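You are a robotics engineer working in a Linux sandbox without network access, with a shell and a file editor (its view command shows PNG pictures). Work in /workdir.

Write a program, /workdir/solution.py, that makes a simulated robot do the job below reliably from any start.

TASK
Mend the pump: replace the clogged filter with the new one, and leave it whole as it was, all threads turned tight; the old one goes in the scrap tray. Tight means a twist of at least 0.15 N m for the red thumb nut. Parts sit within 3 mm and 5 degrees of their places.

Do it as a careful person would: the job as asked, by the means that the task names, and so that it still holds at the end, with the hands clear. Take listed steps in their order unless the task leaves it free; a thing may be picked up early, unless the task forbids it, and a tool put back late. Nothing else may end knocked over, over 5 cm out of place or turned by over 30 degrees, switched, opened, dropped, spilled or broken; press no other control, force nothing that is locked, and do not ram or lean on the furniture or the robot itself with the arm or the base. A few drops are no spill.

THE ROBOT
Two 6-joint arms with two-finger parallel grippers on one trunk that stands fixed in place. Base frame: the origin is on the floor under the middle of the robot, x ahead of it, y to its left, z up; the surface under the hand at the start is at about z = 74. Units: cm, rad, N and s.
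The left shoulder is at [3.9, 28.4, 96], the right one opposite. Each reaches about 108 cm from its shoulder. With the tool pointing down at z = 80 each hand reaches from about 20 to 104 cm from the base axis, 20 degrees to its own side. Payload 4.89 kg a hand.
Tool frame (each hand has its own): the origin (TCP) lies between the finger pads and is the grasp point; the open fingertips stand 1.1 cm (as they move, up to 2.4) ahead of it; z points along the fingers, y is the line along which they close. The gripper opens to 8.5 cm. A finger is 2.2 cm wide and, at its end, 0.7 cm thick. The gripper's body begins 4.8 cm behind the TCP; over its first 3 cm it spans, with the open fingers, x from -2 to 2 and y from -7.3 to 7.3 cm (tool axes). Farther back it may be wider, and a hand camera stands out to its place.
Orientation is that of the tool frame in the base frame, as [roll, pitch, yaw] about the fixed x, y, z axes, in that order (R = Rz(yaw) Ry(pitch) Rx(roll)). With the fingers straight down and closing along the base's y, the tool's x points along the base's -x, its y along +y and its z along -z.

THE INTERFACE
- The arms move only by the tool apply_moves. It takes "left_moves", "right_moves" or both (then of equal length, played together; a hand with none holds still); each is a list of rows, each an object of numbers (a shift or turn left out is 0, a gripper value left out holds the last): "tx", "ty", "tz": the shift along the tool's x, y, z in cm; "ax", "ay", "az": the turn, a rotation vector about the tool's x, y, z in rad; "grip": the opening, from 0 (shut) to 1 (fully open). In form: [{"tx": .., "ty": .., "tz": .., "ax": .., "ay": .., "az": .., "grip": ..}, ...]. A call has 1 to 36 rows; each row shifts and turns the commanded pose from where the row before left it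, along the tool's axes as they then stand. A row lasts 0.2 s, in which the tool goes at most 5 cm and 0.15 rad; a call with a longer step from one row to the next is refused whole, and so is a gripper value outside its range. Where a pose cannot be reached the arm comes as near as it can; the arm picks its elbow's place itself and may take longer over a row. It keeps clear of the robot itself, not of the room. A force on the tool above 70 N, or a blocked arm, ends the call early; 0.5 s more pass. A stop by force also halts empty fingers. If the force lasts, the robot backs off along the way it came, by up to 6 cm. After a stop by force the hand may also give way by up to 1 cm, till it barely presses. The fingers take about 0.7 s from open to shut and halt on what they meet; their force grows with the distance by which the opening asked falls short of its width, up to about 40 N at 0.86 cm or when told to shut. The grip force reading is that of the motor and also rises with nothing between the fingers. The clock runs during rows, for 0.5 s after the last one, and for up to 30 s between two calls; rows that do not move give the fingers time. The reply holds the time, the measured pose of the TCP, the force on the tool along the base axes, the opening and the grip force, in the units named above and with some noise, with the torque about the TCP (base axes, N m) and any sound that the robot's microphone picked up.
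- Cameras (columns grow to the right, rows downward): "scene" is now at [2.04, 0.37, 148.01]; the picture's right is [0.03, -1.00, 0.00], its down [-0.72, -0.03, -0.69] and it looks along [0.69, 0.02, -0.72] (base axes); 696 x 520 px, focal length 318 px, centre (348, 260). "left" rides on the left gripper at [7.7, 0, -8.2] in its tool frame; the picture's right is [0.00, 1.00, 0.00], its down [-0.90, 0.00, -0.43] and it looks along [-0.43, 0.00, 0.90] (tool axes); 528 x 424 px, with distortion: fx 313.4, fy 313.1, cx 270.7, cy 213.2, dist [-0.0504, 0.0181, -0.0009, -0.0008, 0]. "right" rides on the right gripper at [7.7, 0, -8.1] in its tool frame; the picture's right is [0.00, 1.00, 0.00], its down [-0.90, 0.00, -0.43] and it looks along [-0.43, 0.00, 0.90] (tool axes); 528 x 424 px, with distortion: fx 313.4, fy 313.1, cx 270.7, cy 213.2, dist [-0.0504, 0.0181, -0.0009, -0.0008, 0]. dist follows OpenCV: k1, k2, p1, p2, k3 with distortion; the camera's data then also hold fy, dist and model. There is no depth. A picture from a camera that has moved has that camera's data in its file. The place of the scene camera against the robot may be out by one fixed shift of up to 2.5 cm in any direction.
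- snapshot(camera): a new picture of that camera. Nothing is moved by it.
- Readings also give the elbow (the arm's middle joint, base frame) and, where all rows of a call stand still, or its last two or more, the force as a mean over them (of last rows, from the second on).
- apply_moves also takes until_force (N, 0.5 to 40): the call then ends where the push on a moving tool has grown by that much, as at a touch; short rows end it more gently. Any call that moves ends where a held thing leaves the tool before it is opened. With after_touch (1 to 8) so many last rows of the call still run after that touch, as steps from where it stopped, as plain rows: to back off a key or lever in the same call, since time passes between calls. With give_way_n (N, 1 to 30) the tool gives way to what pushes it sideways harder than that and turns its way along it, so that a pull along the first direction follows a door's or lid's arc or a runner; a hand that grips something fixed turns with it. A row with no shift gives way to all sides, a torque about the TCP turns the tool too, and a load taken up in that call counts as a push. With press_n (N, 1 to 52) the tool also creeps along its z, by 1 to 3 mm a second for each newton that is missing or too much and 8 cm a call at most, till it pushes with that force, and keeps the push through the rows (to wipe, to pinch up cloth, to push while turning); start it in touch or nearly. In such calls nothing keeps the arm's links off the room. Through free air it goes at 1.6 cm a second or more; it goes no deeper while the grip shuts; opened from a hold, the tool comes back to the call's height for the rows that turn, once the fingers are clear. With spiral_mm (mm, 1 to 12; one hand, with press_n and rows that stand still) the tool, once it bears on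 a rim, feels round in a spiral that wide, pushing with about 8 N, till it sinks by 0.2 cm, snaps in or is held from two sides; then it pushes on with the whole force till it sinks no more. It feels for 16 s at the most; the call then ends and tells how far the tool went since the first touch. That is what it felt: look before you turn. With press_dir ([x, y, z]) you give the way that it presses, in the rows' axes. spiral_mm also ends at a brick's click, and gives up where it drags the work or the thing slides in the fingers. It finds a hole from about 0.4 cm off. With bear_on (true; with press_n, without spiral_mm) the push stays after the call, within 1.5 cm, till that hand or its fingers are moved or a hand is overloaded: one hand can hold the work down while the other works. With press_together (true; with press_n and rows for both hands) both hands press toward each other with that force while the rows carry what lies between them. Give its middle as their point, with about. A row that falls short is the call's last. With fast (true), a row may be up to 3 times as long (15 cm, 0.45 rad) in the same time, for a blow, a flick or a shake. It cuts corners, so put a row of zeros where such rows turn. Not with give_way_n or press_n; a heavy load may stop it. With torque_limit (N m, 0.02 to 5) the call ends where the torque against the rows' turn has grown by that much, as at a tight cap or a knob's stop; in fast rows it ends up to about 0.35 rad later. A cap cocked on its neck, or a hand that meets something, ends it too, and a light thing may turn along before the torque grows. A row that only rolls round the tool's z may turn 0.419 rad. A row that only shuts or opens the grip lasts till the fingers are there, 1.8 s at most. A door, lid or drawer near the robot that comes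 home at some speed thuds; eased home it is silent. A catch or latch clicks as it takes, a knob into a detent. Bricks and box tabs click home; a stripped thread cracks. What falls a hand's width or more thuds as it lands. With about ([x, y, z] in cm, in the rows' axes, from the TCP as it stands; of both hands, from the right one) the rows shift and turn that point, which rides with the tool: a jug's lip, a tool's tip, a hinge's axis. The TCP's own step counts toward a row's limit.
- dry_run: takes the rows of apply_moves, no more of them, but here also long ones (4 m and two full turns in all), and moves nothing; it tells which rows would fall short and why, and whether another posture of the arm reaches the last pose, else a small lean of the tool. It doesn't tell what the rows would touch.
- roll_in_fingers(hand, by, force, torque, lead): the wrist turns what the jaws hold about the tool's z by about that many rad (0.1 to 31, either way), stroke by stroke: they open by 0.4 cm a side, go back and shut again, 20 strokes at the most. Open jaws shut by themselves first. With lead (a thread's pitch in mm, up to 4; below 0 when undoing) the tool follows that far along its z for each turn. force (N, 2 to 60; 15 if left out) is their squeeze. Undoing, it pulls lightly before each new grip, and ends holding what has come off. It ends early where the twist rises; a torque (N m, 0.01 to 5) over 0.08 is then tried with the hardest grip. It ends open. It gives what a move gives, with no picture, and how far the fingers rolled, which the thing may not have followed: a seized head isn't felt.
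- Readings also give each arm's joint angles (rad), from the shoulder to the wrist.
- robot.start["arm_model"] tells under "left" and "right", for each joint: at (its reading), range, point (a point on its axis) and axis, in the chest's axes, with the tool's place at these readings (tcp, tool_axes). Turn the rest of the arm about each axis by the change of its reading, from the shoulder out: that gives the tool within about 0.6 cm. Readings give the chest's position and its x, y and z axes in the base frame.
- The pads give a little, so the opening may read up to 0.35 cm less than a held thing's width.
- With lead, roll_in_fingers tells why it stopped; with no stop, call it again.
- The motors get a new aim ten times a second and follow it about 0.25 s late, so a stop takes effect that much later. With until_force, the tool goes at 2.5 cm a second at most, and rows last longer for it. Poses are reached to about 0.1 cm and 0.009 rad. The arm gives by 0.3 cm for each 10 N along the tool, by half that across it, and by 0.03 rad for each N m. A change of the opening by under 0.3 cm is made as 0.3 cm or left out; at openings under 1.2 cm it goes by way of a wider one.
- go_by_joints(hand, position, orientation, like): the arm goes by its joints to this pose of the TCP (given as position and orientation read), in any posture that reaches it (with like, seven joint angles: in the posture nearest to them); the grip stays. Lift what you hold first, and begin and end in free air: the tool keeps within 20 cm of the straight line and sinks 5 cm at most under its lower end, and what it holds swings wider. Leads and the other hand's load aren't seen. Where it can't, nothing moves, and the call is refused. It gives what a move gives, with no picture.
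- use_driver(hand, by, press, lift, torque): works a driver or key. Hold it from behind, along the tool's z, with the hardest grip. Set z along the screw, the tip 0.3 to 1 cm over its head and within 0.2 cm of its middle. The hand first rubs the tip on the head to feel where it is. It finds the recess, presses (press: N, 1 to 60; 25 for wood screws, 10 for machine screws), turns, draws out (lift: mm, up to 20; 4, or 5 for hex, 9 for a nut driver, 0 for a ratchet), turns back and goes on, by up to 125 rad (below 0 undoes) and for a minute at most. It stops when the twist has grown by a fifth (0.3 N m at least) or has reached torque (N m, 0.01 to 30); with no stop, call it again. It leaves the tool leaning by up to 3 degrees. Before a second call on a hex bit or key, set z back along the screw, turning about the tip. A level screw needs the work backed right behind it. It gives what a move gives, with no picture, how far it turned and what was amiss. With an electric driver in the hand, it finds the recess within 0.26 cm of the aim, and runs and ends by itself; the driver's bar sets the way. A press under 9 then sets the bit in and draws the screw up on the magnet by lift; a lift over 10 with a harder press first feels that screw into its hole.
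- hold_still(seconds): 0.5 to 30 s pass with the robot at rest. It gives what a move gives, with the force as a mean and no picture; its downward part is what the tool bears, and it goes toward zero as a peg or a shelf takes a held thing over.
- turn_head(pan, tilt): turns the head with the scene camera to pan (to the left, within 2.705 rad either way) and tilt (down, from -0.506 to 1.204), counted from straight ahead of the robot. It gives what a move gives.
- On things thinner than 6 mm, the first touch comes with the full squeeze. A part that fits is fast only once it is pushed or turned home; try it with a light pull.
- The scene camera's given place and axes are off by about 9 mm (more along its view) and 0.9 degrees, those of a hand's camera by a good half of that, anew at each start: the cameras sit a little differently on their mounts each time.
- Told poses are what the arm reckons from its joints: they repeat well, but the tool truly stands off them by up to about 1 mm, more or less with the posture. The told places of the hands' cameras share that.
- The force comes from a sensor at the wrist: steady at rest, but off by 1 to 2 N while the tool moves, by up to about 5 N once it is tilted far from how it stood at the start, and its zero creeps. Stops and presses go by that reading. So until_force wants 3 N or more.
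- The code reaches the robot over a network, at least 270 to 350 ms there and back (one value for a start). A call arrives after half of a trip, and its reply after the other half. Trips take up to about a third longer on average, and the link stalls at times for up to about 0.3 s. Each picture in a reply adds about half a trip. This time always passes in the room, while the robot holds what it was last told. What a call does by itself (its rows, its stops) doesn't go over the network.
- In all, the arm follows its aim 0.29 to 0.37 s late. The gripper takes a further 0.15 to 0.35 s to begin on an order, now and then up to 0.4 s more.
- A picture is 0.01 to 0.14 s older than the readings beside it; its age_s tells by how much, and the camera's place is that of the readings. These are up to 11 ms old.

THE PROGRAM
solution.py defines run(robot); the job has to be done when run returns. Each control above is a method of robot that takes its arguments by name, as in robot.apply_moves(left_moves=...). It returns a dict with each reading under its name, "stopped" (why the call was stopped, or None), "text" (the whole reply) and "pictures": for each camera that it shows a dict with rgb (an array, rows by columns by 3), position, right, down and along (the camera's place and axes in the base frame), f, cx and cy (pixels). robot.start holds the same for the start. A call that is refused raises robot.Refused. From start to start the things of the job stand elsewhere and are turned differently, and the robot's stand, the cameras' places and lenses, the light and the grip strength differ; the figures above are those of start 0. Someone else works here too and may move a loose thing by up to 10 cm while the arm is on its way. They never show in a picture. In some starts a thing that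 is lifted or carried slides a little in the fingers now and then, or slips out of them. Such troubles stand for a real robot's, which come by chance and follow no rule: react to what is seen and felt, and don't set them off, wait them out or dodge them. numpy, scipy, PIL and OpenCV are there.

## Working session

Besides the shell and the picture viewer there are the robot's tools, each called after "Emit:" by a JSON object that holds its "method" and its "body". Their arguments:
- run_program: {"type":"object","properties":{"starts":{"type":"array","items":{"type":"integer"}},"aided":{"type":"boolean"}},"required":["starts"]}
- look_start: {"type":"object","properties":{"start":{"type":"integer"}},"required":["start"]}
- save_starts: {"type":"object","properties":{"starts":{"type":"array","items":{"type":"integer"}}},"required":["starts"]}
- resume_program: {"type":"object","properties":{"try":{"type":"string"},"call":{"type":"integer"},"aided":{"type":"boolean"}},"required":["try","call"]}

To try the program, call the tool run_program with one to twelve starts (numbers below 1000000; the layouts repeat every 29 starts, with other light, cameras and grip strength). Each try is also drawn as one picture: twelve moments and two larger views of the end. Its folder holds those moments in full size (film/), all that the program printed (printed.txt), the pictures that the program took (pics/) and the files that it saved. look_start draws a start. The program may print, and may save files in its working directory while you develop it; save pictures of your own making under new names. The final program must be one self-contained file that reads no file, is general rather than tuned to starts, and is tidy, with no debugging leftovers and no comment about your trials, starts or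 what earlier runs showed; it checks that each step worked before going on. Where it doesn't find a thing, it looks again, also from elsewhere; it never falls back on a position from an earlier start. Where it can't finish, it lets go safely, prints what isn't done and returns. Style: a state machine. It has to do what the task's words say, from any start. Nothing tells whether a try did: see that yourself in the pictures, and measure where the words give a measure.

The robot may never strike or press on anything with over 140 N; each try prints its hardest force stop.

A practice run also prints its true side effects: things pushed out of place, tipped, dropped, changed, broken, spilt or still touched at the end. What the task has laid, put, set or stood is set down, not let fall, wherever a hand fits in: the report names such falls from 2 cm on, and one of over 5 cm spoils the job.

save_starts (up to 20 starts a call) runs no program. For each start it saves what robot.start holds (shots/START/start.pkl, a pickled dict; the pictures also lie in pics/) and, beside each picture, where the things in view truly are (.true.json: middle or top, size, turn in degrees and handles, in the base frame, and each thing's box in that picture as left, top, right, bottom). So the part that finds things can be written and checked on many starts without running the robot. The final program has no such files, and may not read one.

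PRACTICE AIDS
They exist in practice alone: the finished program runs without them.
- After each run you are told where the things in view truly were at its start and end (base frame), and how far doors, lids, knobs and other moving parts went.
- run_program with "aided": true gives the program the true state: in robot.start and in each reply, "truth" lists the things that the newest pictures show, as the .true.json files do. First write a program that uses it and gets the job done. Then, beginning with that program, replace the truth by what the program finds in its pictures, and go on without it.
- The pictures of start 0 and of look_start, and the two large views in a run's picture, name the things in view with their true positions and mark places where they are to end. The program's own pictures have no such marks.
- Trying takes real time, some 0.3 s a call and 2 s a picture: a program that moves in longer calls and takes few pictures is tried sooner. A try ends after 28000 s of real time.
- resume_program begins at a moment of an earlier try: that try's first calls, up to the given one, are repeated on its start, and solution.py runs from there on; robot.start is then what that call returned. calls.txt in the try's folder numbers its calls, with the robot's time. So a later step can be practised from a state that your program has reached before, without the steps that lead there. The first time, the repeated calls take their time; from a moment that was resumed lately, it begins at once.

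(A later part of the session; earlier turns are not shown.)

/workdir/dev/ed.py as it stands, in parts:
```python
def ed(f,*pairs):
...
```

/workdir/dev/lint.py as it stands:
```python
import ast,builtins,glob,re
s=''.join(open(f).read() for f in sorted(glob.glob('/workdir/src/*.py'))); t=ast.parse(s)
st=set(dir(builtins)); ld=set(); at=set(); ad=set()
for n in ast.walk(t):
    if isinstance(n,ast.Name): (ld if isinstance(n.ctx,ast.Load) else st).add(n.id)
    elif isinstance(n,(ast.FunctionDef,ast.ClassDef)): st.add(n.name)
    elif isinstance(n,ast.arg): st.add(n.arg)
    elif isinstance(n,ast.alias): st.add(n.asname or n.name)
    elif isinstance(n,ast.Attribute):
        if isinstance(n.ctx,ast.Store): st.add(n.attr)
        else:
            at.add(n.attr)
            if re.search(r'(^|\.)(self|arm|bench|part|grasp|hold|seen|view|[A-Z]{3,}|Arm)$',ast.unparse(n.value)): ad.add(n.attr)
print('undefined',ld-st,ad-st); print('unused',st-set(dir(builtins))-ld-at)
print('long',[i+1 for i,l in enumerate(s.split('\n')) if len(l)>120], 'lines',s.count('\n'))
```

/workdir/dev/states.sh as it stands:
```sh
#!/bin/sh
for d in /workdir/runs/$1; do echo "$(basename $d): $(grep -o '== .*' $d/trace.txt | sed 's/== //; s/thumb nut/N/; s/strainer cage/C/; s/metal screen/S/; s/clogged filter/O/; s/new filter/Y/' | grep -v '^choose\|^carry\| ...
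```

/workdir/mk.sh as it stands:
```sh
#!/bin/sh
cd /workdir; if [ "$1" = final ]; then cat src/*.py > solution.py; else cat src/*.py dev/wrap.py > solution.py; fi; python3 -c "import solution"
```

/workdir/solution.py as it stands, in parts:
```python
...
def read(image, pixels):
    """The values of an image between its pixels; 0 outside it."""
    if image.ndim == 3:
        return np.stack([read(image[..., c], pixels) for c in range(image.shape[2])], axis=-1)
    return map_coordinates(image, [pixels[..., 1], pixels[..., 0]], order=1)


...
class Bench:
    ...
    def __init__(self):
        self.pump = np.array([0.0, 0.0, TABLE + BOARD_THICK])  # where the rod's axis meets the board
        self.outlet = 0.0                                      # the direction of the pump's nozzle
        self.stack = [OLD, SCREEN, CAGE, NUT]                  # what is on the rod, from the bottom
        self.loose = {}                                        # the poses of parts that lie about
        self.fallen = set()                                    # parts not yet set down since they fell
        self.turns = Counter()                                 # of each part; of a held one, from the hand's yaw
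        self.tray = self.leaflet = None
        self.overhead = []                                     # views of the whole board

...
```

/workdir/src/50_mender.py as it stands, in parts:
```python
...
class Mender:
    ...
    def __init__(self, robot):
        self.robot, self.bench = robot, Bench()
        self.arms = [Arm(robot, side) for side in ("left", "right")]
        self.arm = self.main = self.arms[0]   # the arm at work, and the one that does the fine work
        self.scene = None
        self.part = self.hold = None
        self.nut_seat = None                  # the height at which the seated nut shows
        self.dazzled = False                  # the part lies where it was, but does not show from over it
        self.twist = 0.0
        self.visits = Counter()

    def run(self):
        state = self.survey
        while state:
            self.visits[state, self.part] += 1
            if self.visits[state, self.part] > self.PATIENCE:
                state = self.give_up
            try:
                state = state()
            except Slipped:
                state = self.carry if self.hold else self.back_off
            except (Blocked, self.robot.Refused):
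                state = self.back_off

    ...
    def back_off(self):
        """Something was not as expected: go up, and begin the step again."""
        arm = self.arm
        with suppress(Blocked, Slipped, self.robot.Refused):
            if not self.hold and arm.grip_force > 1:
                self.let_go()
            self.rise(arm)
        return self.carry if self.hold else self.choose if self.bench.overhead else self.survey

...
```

Emit:
{"method": "run_program", "body": {"starts": [312,313,314,315,316,317,318,319,320,321,322,323], "aided": true}}

```text
start 312: the program ran to its end; ended at 539 s after 286 calls; force stops 0; side effects: none; picture: runs/028_start312/film.png
truly, at the start (base frame, cm): intake plate middle [70.5, -12.0, 81.5], turned 90.0 degrees; new filter middle [69.2, -21.8, 76.0], turned 1.0 degrees; strainer cage middle [70.5, -12.0, 83.7], turned 90.0 degrees; red thumb nut middle [70.5, -12.0, 86.3], turned 90.0 degrees; clogged filter middle [70.5, -12.0, 83.0], turned 90.0 degrees; scrap tray top [64.5, 8.5, 75.3], turned 90.0 degrees; scrap tray middle [64.5, 8.5, 76.0], turned 90.0 degrees; pump head middle [70.5, -10.6, 80.8], turned 90.0 degrees; pump leaflet middle [41.0, -12.4, 87.3], turned 98.0 degrees; pump board middle [70.5, -12.0, 75.8], turned 90.0 degrees; yellow t-shirt middle [70.0, 43.1, 74.2], its own corners (two of the hem, then the upper outer ends) [[53.3, 20.0, 74.2], [86.6, 20.0, 74.2], [95.2, 54.6, 74.3], [44.8, 54.6, 74.3]], the middle of its top edge [70.0, 63.4, 74.2], 100% lying open
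truly, at the end (base frame, cm): intake plate middle [70.5, -12.0, 81.5], turned 88.0 degrees; new filter middle [70.5, -12.0, 83.0], turned 53.0 degrees; strainer cage middle [70.5, -12.0, 83.7], turned 87.0 degrees; red thumb nut middle [70.5, -12.0, 86.3], turned 68.0 degrees; clogged filter middle [64.8, 8.7, 76.4], turned 106.0 degrees; scrap tray top [64.5, 8.5, 75.3], turned 90.0 degrees; yellow t-shirt middle [70.0, 43.1, 74.2], its own corners (two of the hem, then the upper outer ends) [[53.3, 20.0, 74.2], [86.6, 20.0, 74.2], [95.2, 54.6, 74.3], [44.8, 54.6, 74.3]], the middle of its top edge [70.0, 63.4, 74.2], 100% lying open; pump leaflet middle [41.0, -12.4, 87.3], turned 98.0 degrees
The pump is mended; the nut was tightened with 0.30 N m.

start 313: the program ran to its end; ended at 538 s after 273 calls; force stops 0; side effects: none; picture: runs/028_start313/film.png
truly, at the start (base frame, cm): intake plate middle [70.5, -7.0, 81.5], turned 90.0 degrees; new filter middle [60.1, -22.4, 76.0], turned -92.0 degrees; metal screen middle [70.5, -7.0, 84.7], turned 90.0 degrees; strainer cage middle [70.5, -7.0, 83.7], turned 90.0 degrees; red thumb nut middle [70.5, -7.0, 86.3], turned 90.0 degrees; clogged filter middle [70.5, -7.0, 83.0], turned 90.0 degrees; scrap tray top [64.5, 13.5, 75.3], turned 90.0 degrees; scrap tray middle [64.5, 13.5, 76.0], turned 90.0 degrees; pump leaflet middle [43.1, -6.3, 87.3], turned 86.0 degrees; pump head middle [70.5, -5.6, 80.8], turned 90.0 degrees; pump board middle [70.5, -7.0, 75.8], turned 90.0 degrees; yellow t-shirt middle [70.0, 48.1, 74.2], its own corners (two of the hem, then the upper outer ends) [[53.3, 25.0, 74.2], [86.6, 25.0, 74.2], [95.2, 59.6, 74.3], [44.8, 59.6, 74.3]], the middle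 of its top edge [70.0, 68.4, 74.2], 100% lying open
truly, at the end (base frame, cm): intake plate middle [70.5, -7.1, 81.5], turned 89.0 degrees; new filter middle [70.5, -7.0, 83.0], turned -93.0 degrees; metal screen middle [70.5, -7.0, 84.7], turned 88.0 degrees; strainer cage middle [70.5, -7.0, 83.7], turned 89.0 degrees; red thumb nut middle [70.5, -7.0, 86.3], turned 103.0 degrees; clogged filter middle [64.6, 13.7, 76.4], turned 92.0 degrees; scrap tray top [64.5, 13.5, 75.3], turned 90.0 degrees; yellow t-shirt middle [70.0, 48.1, 74.2], its own corners (two of the hem, then the upper outer ends) [[53.3, 25.0, 74.2], [86.6, 25.0, 74.2], [95.2, 59.6, 74.3], [44.8, 59.6, 74.3]], the middle of its top edge [70.0, 68.4, 74.2], 100% lying open
The pump is mended; the nut was tightened with 0.36 N m.

start 314: the program ran to its end; ended at 494 s after 279 calls; force stops 0; side effects: none; picture: runs/028_start314/film.png
truly, at the start (base frame, cm): intake plate middle [70.5, 8.0, 81.5], turned 90.0 degrees; new filter middle [68.8, -1.1, 76.0], turned -144.0 degrees; strainer cage middle [70.5, 8.0, 83.7], turned 90.0 degrees; red thumb nut middle [70.5, 8.0, 86.3], turned 90.0 degrees; clogged filter middle [70.5, 8.0, 83.0], turned 90.0 degrees; scrap tray top [64.5, 28.5, 75.3], turned 90.0 degrees; scrap tray middle [64.5, 28.5, 76.0], turned 90.0 degrees; yellow t-shirt middle [70.0, 63.1, 74.2], its own corners (two of the hem, then the upper outer ends) [[53.3, 40.0, 74.2], [86.6, 40.0, 74.2], [95.2, 74.6, 74.3], [44.8, 74.6, 74.3]], the middle of its top edge [70.0, 83.4, 74.2], 100% lying open; pump leaflet middle [41.2, 12.2, 87.3], turned 83.0 degrees; pump head middle [70.5, 9.4, 80.8], turned 90.0 degrees; pump board middle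 [70.5, 8.0, 75.8], turned 90.0 degrees
truly, at the end (base frame, cm): intake plate middle [70.5, 8.0, 81.5], turned 89.0 degrees; new filter middle [70.5, 8.0, 83.0], turned -150.0 degrees; metal screen middle [70.5, 8.0, 84.7], turned 90.0 degrees; strainer cage middle [70.5, 8.0, 83.7], turned 94.0 degrees; red thumb nut middle [70.5, 8.0, 86.3], turned 179.0 degrees; clogged filter middle [64.5, 28.6, 76.4], turned 38.0 degrees; scrap tray top [64.5, 28.5, 75.3], turned 90.0 degrees; scrap tray middle [64.5, 28.5, 76.0], turned 90.0 degrees; pump leaflet middle [41.2, 12.2, 87.3], turned 83.0 degrees; yellow t-shirt middle [70.0, 63.1, 74.2], its own corners (two of the hem, then the upper outer ends) [[53.3, 40.0, 74.2], [86.6, 40.0, 74.2], [95.2, 74.6, 74.3], [44.8, 74.6, 74.3]], the middle of its top edge [70.0, 83.4, 74.2], 100% lying open
The pump is mended; the nut was tightened with 0.32 N m.

start 315: the simulator could not run this start; take another

start 316: the program ran to its end; ended at 584 s after 320 calls; force stops 0; side effects: none; picture: runs/028_start316/film.png
truly, at the start (base frame, cm): intake plate middle [70.5, -2.0, 81.5], turned 90.0 degrees; new filter middle [59.9, -22.9, 76.0], turned 5.0 degrees; strainer cage middle [70.5, -2.0, 83.7], turned 90.0 degrees; red thumb nut middle [70.5, -2.0, 86.3], turned 90.0 degrees; clogged filter middle [70.5, -2.0, 83.0], turned 90.0 degrees; scrap tray top [64.5, 18.5, 75.3], turned 90.0 degrees; pump leaflet middle [40.5, 0.4, 87.3], turned 84.0 degrees; scrap tray middle [64.5, 18.5, 76.0], turned 90.0 degrees; pump head middle [70.5, -0.6, 80.8], turned 90.0 degrees; pump board middle [70.5, -2.0, 75.8], turned 90.0 degrees
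truly, at the end (base frame, cm): intake plate middle [70.5, -2.0, 81.5], turned 89.0 degrees; new filter middle [70.5, -2.0, 83.0], turned 1.0 degrees; strainer cage middle [70.5, -2.0, 83.7], turned 90.0 degrees; red thumb nut middle [70.5, -2.0, 86.3], turned 86.0 degrees; clogged filter middle [64.6, 18.7, 76.4], turned 137.0 degrees; scrap tray top [64.5, 18.5, 75.3], turned 90.0 degrees; yellow t-shirt middle [70.0, 53.1, 74.2], its own corners (two of the hem, then the upper outer ends) [[53.3, 30.0, 74.2], [86.6, 30.0, 74.2], [95.2, 64.6, 74.3], [44.8, 64.6, 74.3]], the middle of its top edge [70.0, 73.4, 74.2], 100% lying open; scrap tray middle [64.5, 18.5, 76.0], turned 90.0 degrees
The pump is mended; the nut was tightened with 0.29 N m.

start 317: the program ran to its end; ended at 686 s after 381 calls; force stops 0; side effects: none; picture: runs/028_start317/film.png
truly, at the start (base frame, cm): intake plate middle [75.5, -2.0, 81.5], turned 90.0 degrees; new filter middle [69.1, -32.2, 75.6], turned 33.0 degrees; strainer cage middle [75.5, -2.0, 83.7], turned 90.0 degrees; red thumb nut middle [75.5, -2.0, 86.3], turned 90.0 degrees; clogged filter middle [75.5, -2.0, 83.0], turned 90.0 degrees; scrap tray top [69.5, 18.5, 75.3], turned 90.0 degrees; pump leaflet middle [46.9, -0.6, 87.3], turned 87.0 degrees; scrap tray middle [69.5, 18.5, 76.0], turned 90.0 degrees
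truly, at the end (base frame, cm): intake plate middle [75.5, -2.0, 81.5], turned 88.0 degrees; new filter middle [75.5, -2.0, 83.0], turned 23.0 degrees; strainer cage middle [75.6, -2.0, 83.7], turned 88.0 degrees; red thumb nut middle [75.5, -2.0, 86.3], turned 68.0 degrees; clogged filter middle [69.1, 18.4, 76.4], turned 128.0 degrees; scrap tray top [69.5, 18.5, 75.3], turned 90.0 degrees; yellow t-shirt middle [75.0, 53.2, 74.2], its own corners (two of the hem, then the upper outer ends) [[58.3, 30.0, 74.2], [91.6, 30.0, 74.2], [100.2, 64.6, 74.3], [49.7, 64.6, 74.3]], the middle of its top edge [75.0, 73.4, 74.2], 100% lying open
The metal screen has got away; looking for it.
The metal screen has got away; looking for it.
The pump is mended; the nut was tightened with 0.29 N m.

start 318: the program ran to its end; ended at 553 s after 299 calls; force stops 0; side effects: none; picture: runs/028_start318/film.png
truly, at the start (base frame, cm): intake plate middle [74.5, 7.0, 81.5], turned -90.0 degrees; new filter middle [84.5, 10.2, 76.0], turned 128.0 degrees; strainer cage middle [74.5, 7.0, 83.7], turned -90.0 degrees; red thumb nut middle [74.5, 7.0, 86.3], turned -90.0 degrees; clogged filter middle [74.5, 7.0, 83.0], turned -90.0 degrees; scrap tray top [80.5, -13.5, 75.3], turned -90.0 degrees; pump head middle [74.5, 5.5, 80.8], turned -90.0 degrees; pump board middle [74.5, 7.0, 75.8], turned -90.0 degrees; scrap tray middle [80.5, -13.5, 76.0], turned -90.0 degrees; pump leaflet middle [100.7, 7.7, 87.3], turned -86.0 degrees
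truly, at the end (base frame, cm): intake plate middle [74.5, 7.0, 81.5], turned -92.0 degrees; new filter middle [74.5, 7.0, 83.0], turned 127.0 degrees; strainer cage middle [74.5, 7.0, 83.7], turned -91.0 degrees; red thumb nut middle [74.5, 7.0, 86.3], turned -80.0 degrees; clogged filter middle [80.5, -13.6, 76.4], turned -141.0 degrees; scrap tray top [80.5, -13.5, 75.3], turned -90.0 degrees; yellow t-shirt middle [75.0, -48.2, 74.2], its own corners (two of the hem, then the upper outer ends) [[91.6, -25.0, 74.2], [58.3, -25.0, 74.2], [49.7, -59.6, 74.3], [100.2, -59.6, 74.3]], the middle of its top edge [75.0, -68.4, 74.2], 100% lying open
The pump is mended; the nut was tightened with 0.31 N m.

start 319: the program ran to its end; ended at 516 s after 285 calls; force stops 0; side effects: none; picture: runs/028_start319/film.png
truly, at the start (base frame, cm): intake plate middle [75.5, -2.0, 81.5], turned 90.0 degrees; new filter middle [65.0, -25.9, 76.0], turned -9.0 degrees; metal screen middle [75.5, -2.0, 84.7], turned 90.0 degrees; strainer cage middle [75.5, -2.0, 83.7], turned 90.0 degrees; red thumb nut middle [75.5, -2.0, 86.3], turned 90.0 degrees; clogged filter middle [75.5, -2.0, 83.0], turned 90.0 degrees; scrap tray top [69.5, 18.5, 75.3], turned 90.0 degrees; pump leaflet middle [44.4, 8.3, 87.3], turned 85.0 degrees; pump head middle [75.5, -0.6, 80.8], turned 90.0 degrees; pump board middle [75.5, -2.0, 75.8], turned 90.0 degrees; scrap tray middle [69.5, 18.5, 76.0], turned 90.0 degrees
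truly, at the end (base frame, cm): intake plate middle [75.5, -2.0, 81.5], turned 88.0 degrees; new filter middle [75.5, -1.9, 83.0], turned -12.0 degrees; strainer cage middle [75.5, -1.9, 83.7], turned 86.0 degrees; red thumb nut middle [75.5, -2.0, 86.3], turned 57.0 degrees; clogged filter middle [69.4, 18.8, 76.4], turned 44.0 degrees; scrap tray top [69.5, 18.5, 75.3], turned 90.0 degrees; pump leaflet middle [44.4, 8.3, 87.3], turned 85.0 degrees; yellow t-shirt middle [75.0, 53.1, 74.2], its own corners (two of the hem, then the upper outer ends) [[58.3, 30.0, 74.2], [91.6, 30.0, 74.2], [100.2, 64.6, 74.3], [49.8, 64.6, 74.3]], the middle of its top edge [75.0, 73.4, 74.2], 100% lying open
The pump is mended; the nut was tightened with 0.31 N m.

start 320: the program ran to its end; ended at 557 s after 306 calls; force stops 0; side effects: none; picture: runs/028_start320/film.png
truly, at the start (base frame, cm): intake plate middle [70.5, -7.0, 81.5], turned 90.0 degrees; new filter middle [68.2, -26.8, 76.0], turned -150.0 degrees; strainer cage middle [70.5, -7.0, 83.7], turned 90.0 degrees; red thumb nut middle [70.5, -7.0, 86.3], turned 90.0 degrees; clogged filter middle [70.5, -7.0, 83.0], turned 90.0 degrees; scrap tray top [64.5, 13.5, 75.3], turned 90.0 degrees; scrap tray middle [64.5, 13.5, 76.0], turned 90.0 degrees; pump leaflet middle [42.7, -8.8, 87.3], turned 89.0 degrees; pump head middle [70.5, -5.5, 80.8], turned 90.0 degrees; pump board middle [70.5, -7.0, 75.8], turned 90.0 degrees
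truly, at the end (base frame, cm): intake plate middle [70.5, -6.9, 81.5], turned 89.0 degrees; new filter middle [70.5, -7.0, 83.0], turned -154.0 degrees; metal screen middle [70.5, -7.0, 84.7], turned 85.0 degrees; strainer cage middle [70.6, -6.9, 83.7], turned 89.0 degrees; red thumb nut middle [70.5, -7.0, 86.3], turned -175.0 degrees; clogged filter middle [64.2, 13.8, 76.4], turned 151.0 degrees; scrap tray top [64.5, 13.5, 75.3], turned 90.0 degrees; yellow t-shirt middle [70.0, 48.2, 74.2], its own corners (two of the hem, then the upper outer ends) [[53.3, 25.0, 74.2], [86.6, 25.0, 74.2], [95.2, 59.6, 74.3], [44.7, 59.6, 74.3]], the middle of its top edge [70.0, 68.4, 74.2], 100% lying open; pump leaflet middle [42.7, -8.8, 87.3], turned 89.0 degrees
The new filter has got away; looking for it.
The pump is mended; the nut was tightened with 0.33 N m.

start 321: the program ran to its end; ended at 507 s after 278 calls; force stops 0; side effects: none; picture: runs/028_start321/film.png
truly, at the start (base frame, cm): intake plate middle [70.5, -2.0, 81.5], turned 90.0 degrees; new filter middle [58.9, -13.1, 76.0], turned -57.0 degrees; metal screen middle [70.5, -2.0, 84.7], turned 90.0 degrees; strainer cage middle [70.5, -2.0, 83.7], turned 90.0 degrees; red thumb nut middle [70.5, -2.0, 86.3], turned 90.0 degrees; clogged filter middle [70.5, -2.0, 83.0], turned 90.0 degrees; scrap tray top [64.5, 18.5, 75.3], turned 90.0 degrees; scrap tray middle [64.5, 18.5, 76.0], turned 90.0 degrees; pump leaflet middle [42.5, 3.9, 87.3], turned 93.0 degrees; pump head middle [70.5, -0.6, 80.8], turned 90.0 degrees; pump board middle [70.5, -2.0, 75.8], turned 90.0 degrees; yellow t-shirt middle [70.0, 53.1, 74.2], its own corners (two of the hem, then the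 upper outer ends) [[53.3, 30.0, 74.2], [86.6, 30.0, 74.2], [95.2, 64.6, 74.3], [44.8, 64.6, 74.3]], the middle of its top edge [70.0, 73.4, 74.2], 100% lying open
truly, at the end (base frame, cm): intake plate middle [70.5, -2.0, 81.5], turned 89.0 degrees; metal screen middle [70.5, -2.0, 84.7], turned 85.0 degrees; strainer cage middle [70.4, -2.0, 83.7], turned 91.0 degrees; red thumb nut middle [70.5, -2.0, 86.3], turned -177.0 degrees; clogged filter middle [64.8, 18.6, 76.4], turned 132.0 degrees; scrap tray top [64.5, 18.5, 75.3], turned 90.0 degrees; yellow t-shirt middle [70.0, 53.1, 74.2], its own corners (two of the hem, then the upper outer ends) [[53.3, 30.0, 74.2], [86.6, 30.0, 74.2], [95.2, 64.6, 74.3], [44.8, 64.6, 74.3]], the middle of its top edge [70.0, 73.4, 74.2], 100% lying open; scrap tray middle [64.5, 18.5, 76.0], turned 90.0 degrees
The pump is mended; the nut was tightened with 0.32 N m.

start 322: the program ran to its end; ended at 570 s after 316 calls; force stops 0; side effects: none; picture: runs/028_start322/film.png
truly, at the start (base frame, cm): intake plate middle [70.5, -2.0, 81.5], turned 90.0 degrees; new filter middle [68.4, -22.1, 76.0], turned -12.0 degrees; strainer cage middle [70.5, -2.0, 83.7], turned 90.0 degrees; red thumb nut middle [70.5, -2.0, 86.3], turned 90.0 degrees; clogged filter middle [70.5, -2.0, 83.0], turned 90.0 degrees; scrap tray top [64.5, 18.5, 75.3], turned 90.0 degrees; scrap tray middle [64.5, 18.5, 76.0], turned 90.0 degrees; pump leaflet middle [41.3, 1.6, 87.3], turned 100.0 degrees; pump head middle [70.5, -0.6, 80.8], turned 90.0 degrees; pump board middle [70.5, -2.0, 75.8], turned 90.0 degrees; yellow t-shirt middle [70.0, 53.1, 74.2], its own corners (two of the hem, then the upper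 outer ends) [[53.3, 30.0, 74.2], [86.6, 30.0, 74.2], [95.2, 64.6, 74.3], [44.8, 64.6, 74.3]], the middle of its top edge [70.0, 73.4, 74.2], 100% lying open
truly, at the end (base frame, cm): intake plate middle [70.5, -2.0, 81.5], turned 88.0 degrees; strainer cage middle [70.4, -2.0, 83.7], turned 93.0 degrees; red thumb nut middle [70.5, -2.0, 86.3], turned 97.0 degrees; clogged filter middle [64.6, 18.7, 76.4], turned 136.0 degrees; scrap tray top [64.5, 18.5, 75.3], turned 90.0 degrees; yellow t-shirt middle [70.0, 53.1, 74.2], its own corners (two of the hem, then the upper outer ends) [[53.3, 30.0, 74.2], [86.6, 30.0, 74.2], [95.2, 64.6, 74.3], [44.8, 64.6, 74.3]], the middle of its top edge [70.0, 73.4, 74.2], 100% lying open; scrap tray middle [64.5, 18.5, 76.0], turned 90.0 degrees
The pump is mended; the nut was tightened with 0.31 N m.

start 323: the program ran to its end; ended at 547 s after 292 calls; force stops 0; side effects: none; picture: runs/028_start323/film.png
truly, at the start (base frame, cm): intake plate middle [75.5, -2.0, 81.5], turned 90.0 degrees; new filter middle [70.7, -16.9, 76.0], turned 1.0 degrees; strainer cage middle [75.5, -2.0, 83.7], turned 90.0 degrees; red thumb nut middle [75.5, -2.0, 86.3], turned 90.0 degrees; clogged filter middle [75.5, -2.0, 83.0], turned 90.0 degrees; scrap tray top [69.5, 18.5, 75.3], turned 90.0 degrees; pump leaflet middle [45.2, 1.4, 87.3], turned 90.0 degrees; scrap tray middle [69.5, 18.5, 76.0], turned 90.0 degrees
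truly, at the end (base frame, cm): intake plate middle [75.5, -1.9, 81.5], turned 88.0 degrees; new filter middle [75.5, -1.9, 83.0], turned 4.0 degrees; strainer cage middle [75.6, -2.0, 83.7], turned 90.0 degrees; red thumb nut middle [75.5, -2.0, 86.3], turned 62.0 degrees; clogged filter middle [69.3, 18.8, 76.4], turned 98.0 degrees; scrap tray top [69.5, 18.5, 75.3], turned 90.0 degrees; yellow t-shirt middle [75.0, 53.2, 74.2], its own corners (two of the hem, then the upper outer ends) [[58.3, 30.0, 74.2], [91.6, 30.0, 74.2], [100.2, 64.6, 74.3], [49.7, 64.6, 74.3]], the middle of its top edge [75.0, 73.4, 74.2], 100% lying open
The pump is mended; the nut was tightened with 0.29 N m.
```

```bash
cd /workdir; dev/states.sh '028*' 700; cat dev/events.py; python3 dev/events.py '02[378]*' | cut -c1-200 | tail -60
```

```text
028_start312: unscrew:Nx7 pN fC pC fS pS fO scrap:O fY look_again:Y fY tY fS tS fC tC fN tN start_nut:N screw:Nx7 END 
028_start313: unscrew:Nx7 pN fC pC fS pS fO scrap:O fY tY fS tS fC tC fN tN start_nut:N screw:Nx6 END 
028_start314: unscrew:Nx7 pN fC pC fS pS fO align_helper:O fO scrap:O fY tY fS tS fC tC fN tN start_nut:N screw:Nx6 END 
028_start316: unscrew:Nx7 pN fC pC fS pS fO scrap:O fY tY fS back_off:S fSx2 tS fC tC fN tN start_nut:N screw:Nx6 END 
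028_start317: unscrew:Nx7 pN fC pC fS pS fO scrap:O fY pY fY tYx2 fS lost:S fS back_off:S search:S fS tS lost:S fS tS fC tC fN tN start_nut:N screw:Nx7 END 
028_start318: unscrew:Nx7 pN fC pC fS pS fO align_helper:O fO scrap:O fY tY fS tS fC tC pC fC tC fN tN start_nut:N screw:Nx6 END 
028_start319: unscrew:Nx7 pN fC pC fS pS fO scrap:O fY tY fS tS fC tC fN look_again:N fN tN start_nut:N screw:Nx7 END 
028_start320: unscrew:Nx7 pN fC pC fS pS fO scrap:O fY lost:Y search:Y fY tY fS tS fC tC fN tN start_nut:N screw:Nx6 END 
028_start321: unscrew:Nx7 pN fC pC fS pS fO scrap:O fY tY fS tS fC tC fN tN start_nut:N screw:Nx6 END 
028_start322: unscrew:Nx7 pN fC pC fS pS fO back_off:O fO scrap:O fY tY fS tS fC tC fN tN start_nut:N screw:Nx6 END 
028_start323: unscrew:Nx7 pN fC pC fS pS fO scrap:O fY tYx2 fS tS fC tC fN tN start_nut:N screw:Nx7 END 
exec(open('/workdir/dev/lib.py').read())
# things that moved while not near the hand; slips; in-hand slides
P={p.name:p for p in (CAGE,SCREEN,OLD,NEW)}; P['red thumb nut']=NUT
for d in sum([sorted(glob.glob(f'/workdir/runs/{a}')) for a in sys.argv[1:]],[]):
    L=Log(d); last={}; out=[]; inhand=None
    for n,name,kw,r,st in L.E:
        part=st.split(':')[-1]
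        if 'left_position' in r: pose=r
        if r.get('stopped') and 'asked' not in r['stopped']:
            h='left' if 'left_moves' in kw else 'right'; out.append(f"#{n} {st} STOP {r['stopped'][8:62]} z{r[h+'_position'][2]} op{r[h+'_opening']}")
        for l in r['text'].split('\n'):
            if re.search('sound|heard|thud|crack|click',l): out.append(f'#{n} {st} {l[:80]}')
        for k,t in L.truth(n).items():
            if k in last and apart(t['centre'],last[k][1])>0.8 and not (part and part in k and not st.startswith(('fetch','search'))) : out.append(f"#{last[k][0]}-{n} {st} MOVED {k} {last[k][1]}->{t['centre']}")
            last[k]=(n,t['centre'])
            if name=='snapshot' and part and part in k and kw['camera']!='scene':
                h=kw['camera']; R=Rotation.from_euler('xyz',pose[h+'_orientation']).as_matrix(); loc=(np.array(t['centre'])-pose[h+'_position'])@R
                if pose[h+'_opening']<P[k].width+0.3 and np.linalg.norm(loc)<4:
                    loc[2]+=P[k].height/2-P[k].face-P[k].grip_height
                    if (np.abs(loc).max()>0.25 or t['tilt']>2) and (inhand is None or np.abs(inhand-loc).max()>0.15): out.append(f'#{n} {st} inhand {loc.round(2)} tilt {t["tilt"]}'); inhand=loc
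    print('---',os.path.basename(d)); print('\n'.join(out[:14]))
#62 carry:thumb nut inhand [-0.07 -0.05  0.26] tilt 0
#118 fetch:clogged filter STOP in row 1 (right hand): the held thing left the tool; t z84.72 op3.6
#149 carry:new filter STOP in row 6 (right hand): the held thing left the tool; t z91.88 op4.6
#149 carry:new filter heard: thud
#172 fetch:new filter STOP in row 5 (right hand): the held thing left the tool; t z76.65 op3.8
#149-172 fetch:new filter MOVED new filter [57.7, -40.2, 76.4]->[58.1, -42.3, 75.1]
#176 carry:new filter inhand [ 0.08 -0.09 -0.13] tilt 180
--- 027_start309
#63 carry:thumb nut inhand [0.06 0.02 0.44] tilt 0
--- 027_start310
#63 carry:thumb nut inhand [ 0.07 -0.06  0.4 ] tilt 0
#177 carry:metal screen STOP in row 6 (right hand): the held thing left the tool; t z89.61 op1.04
#219-220 fetch:strainer cage MOVED strainer cage [66.6, 11.0, 76.7]->[68.3, 8.5, 76.7]
--- 027_start311
#146-147 make_room:new filter MOVED pump leaflet [50.3, 7.8, 89.0]->[47.4, 6.1, 87.8]
#189 thread:new filter inhand [ 0.01 -0.03 -0.31] tilt 3
#204 thread:new filter STOP in row 9 (right hand): the held thing left the tool; t z87.76 op3.6
#220-221 fetch:metal screen MOVED metal screen [71.5, -17.1, 75.5]->[72.4, -17.3, 75.5]
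#221-222 fetch:metal screen MOVED metal screen [72.4, -17.3, 75.5]->[77.5, -18.3, 75.5]
--- 028_start312
#63 carry:thumb nut inhand [-0.04 -0.04  0.37] tilt 0
#140-141 fetch:new filter MOVED new filter [69.2, -21.8, 76.0]->[68.4, -23.4, 76.0]
#141-142 fetch:new filter MOVED new filter [68.4, -23.4, 76.0]->[67.1, -29.1, 76.1]
--- 028_start313

--- 028_start314
#85 carry:strainer cage inhand [0.08 0.02 0.27] tilt 0
#156 carry:new filter inhand [ 0.15 -0.01  0.64] tilt 0
--- 028_start316
#62 carry:thumb nut inhand [-0.02 -0.06  0.3 ] tilt 0
#160-161 fetch:metal screen MOVED metal screen [75.6, 8.0, 75.5]->[77.0, 11.7, 75.5]
#161-162 fetch:metal screen MOVED metal screen [77.0, 11.7, 75.5]->[77.5, 12.9, 75.5]
--- 028_start317
#62 carry:thumb nut inhand [0.03 0.04 0.3 ] tilt 0
#149 carry:new filter inhand [-0.22  0.01  0.03] tilt 14
#178 thread:new filter STOP in row 22 (right hand): the held thing left the tool;  z85.46 op3.69
#198 carry:metal screen STOP in row 6 (right hand): the held thing left the tool; t z91.19 op0.99
#226 thread:metal screen STOP in row 5 (right hand): the held thing left the tool; t z91.82 op0.87
--- 028_start318
#60 carry:thumb nut inhand [-0.01 -0.01  0.28] tilt 0
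#120 fetch:clogged filter STOP in row 5 (right hand): the held thing left the tool; t z84.55 op3.75
#121 fetch:clogged filter STOP in row 2 (right hand): the held thing left the tool; t z84.57 op4.48
#176 carry:metal screen inhand [0.25 0.04 0.04] tilt 0
--- 028_start319
#146 fetch:new filter STOP in row 2 (right hand): the held thing left the tool; t z77.53 op4.04
#205-206 fetch:thumb nut MOVED red thumb nut [66.6, 1.1, 75.6]->[66.6, -4.0, 75.7]
#206-207 fetch:thumb nut MOVED red thumb nut [66.6, -4.0, 75.7]->[66.7, -6.4, 75.6]
--- 028_start320
#119 fetch:clogged filter STOP in row 2 (right hand): the held thing left the tool; t z84.52 op4.0
#120 fetch:clogged filter STOP in row 2 (right hand): the held thing left the tool; t z84.54 op4.06
#152 carry:new filter STOP in row 6 (right hand): the held thing left the tool; t z90.64 op3.65
--- 028_start321
#62 carry:thumb nut inhand [-0.02 -0.02  0.26] tilt 0
#117 fetch:clogged filter STOP in row 5 (right hand): the held thing left the tool; t z84.59 op4.49
#145 fetch:new filter STOP in row 5 (right hand): the held thing left the tool; t z77.57 op3.73
--- 028_start322
#216 thread:strainer cage inhand [ 0.06 -0.01  0.37] tilt 0
--- 028_start323
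#62 carry:thumb nut inhand [0.06 0.05 0.26] tilt 0
#158 thread:new filter STOP in row 3 (right hand): the held thing left the tool; t z87.79 op3.65
```

```bash
cd /workdir && cp -r src dev/src_v6 && cat > /tmp/e.py <<'E'
exec(open('dev/ed.py').read())
ed('50',
'''        self.visits = Counter()
''','''        self.visits = Counter()
        self.mishaps = (Blocked, Slipped, robot.Refused, ArithmeticError, ValueError)  # of a move or of a fit
''',
'''            except (Blocked, self.robot.Refused):
''','''            except self.mishaps:
''')
s=open('src/50_mender.py').read().replace('suppress(Blocked, Slipped, self.robot.Refused)','suppress(*self.mishaps)')
open('src/50_mender.py','w').write(s)
ed('45','''# of each part; of a held one, from the hand's yaw''','''# how far each is turned; if held, less the hand's yaw''')
E
python3 /tmp/e.py; python3 dev/lint.py; ./mk.sh final; grep -n "mishaps" solution.py; grep -n -i -E "print\(|open\(|pickle|truth|start [0-9]|trial|debug|TODO|\brun [0-9]" solution.py; grep -n "#" solution.py | grep -v "# ----" | sed 's/.*#/#/' | tr '\n' ' '
```

```text
undefined set() set()
unused {'_', '__init__'}
long [] lines 1790
1104:        self.mishaps = (Blocked, Slipped, robot.Refused, ArithmeticError, ValueError)  # of a move or of a fit
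1116:            except self.mishaps:
1511:        with suppress(*self.mishaps):
1520:        with suppress(*self.mishaps):
1526:        with suppress(*self.mishaps):
1410:        print(f"The {part.name} has got away; looking for it.")
1506:        print(f"The pump is mended; the nut was tightened with {self.twist:.2f} N m.")
1532:        print("Not done:", "; ".join(undone + ["the nut is not known to be seated and tight"]))
# height of the upper face # height of its foot above the board when it sits in the pump # circles that show from above: radius and height # circles that show from below # how far its ten lobes stand out from the mean radius # across the place where it is gripped # how much narrower the fingers are asked to be # height of the fingertips in the grip # height at which the rod enters its bore # tilts of its axis at which it can come to rest after a fall # which way, and by what share, a grip has flattened it # roughly; the true height is felt for # above the board # from its seat to where the thread lets go # how far from its last place a thing is looked for first # A part's pose is seven numbers: its place, its axis, and the turn of its lobes. # points on a rim in a fit # the share of the outline in view that lies on an edge # the same for the rings alone # the share of the outline that is in view # the share of the face that has the part's colour # for each point of the outline the edge's pixel, # the direction across the edge # and whether the two agree # blur and glare swell an outline all round # the middle of its floor # how far the wrist rolls either way # how far the hand can tilt at the table before its camera or its body touches # the fingers would come near the forearm # where the rod's axis meets the board # the direction of the pump's nozzle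 # what is on the rod, from the bottom # the poses of parts that lie about # parts not yet set down since they fell # how far each is turned; if held, less the hand's yaw # views of the whole board # the nut looks the same from both sides # the part's tilt once it is set down again # what the arm leaves to other things # along y the fingers centre and right it # from so far off it tips the right way # heights of the TCP above the board # nine lobes, so that the pads meet the same flats again # how often a state may be entered for one part # the arm at work, and the one that does the fine work # the height at which the seated nut shows # the part lies where it was, but does not show from over it # of a move or of a fit # its middle moves under 4 cm 
```

```bash
cd /workdir && ./mk.sh final && cp solution.py dev/final_v2.py && md5sum solution.py && python3 -c "print([(s,s%29) for s in range(1015,1027)])"
```

```text
e20bf289ee30438f593e18e8b80e7c52  solution.py
[(1015, 0), (1016, 1), (1017, 2), (1018, 3), (1019, 4), (1020, 5), (1021, 6), (1022, 7), (1023, 8), (1024, 9), (1025, 10), (1026, 11)]
```

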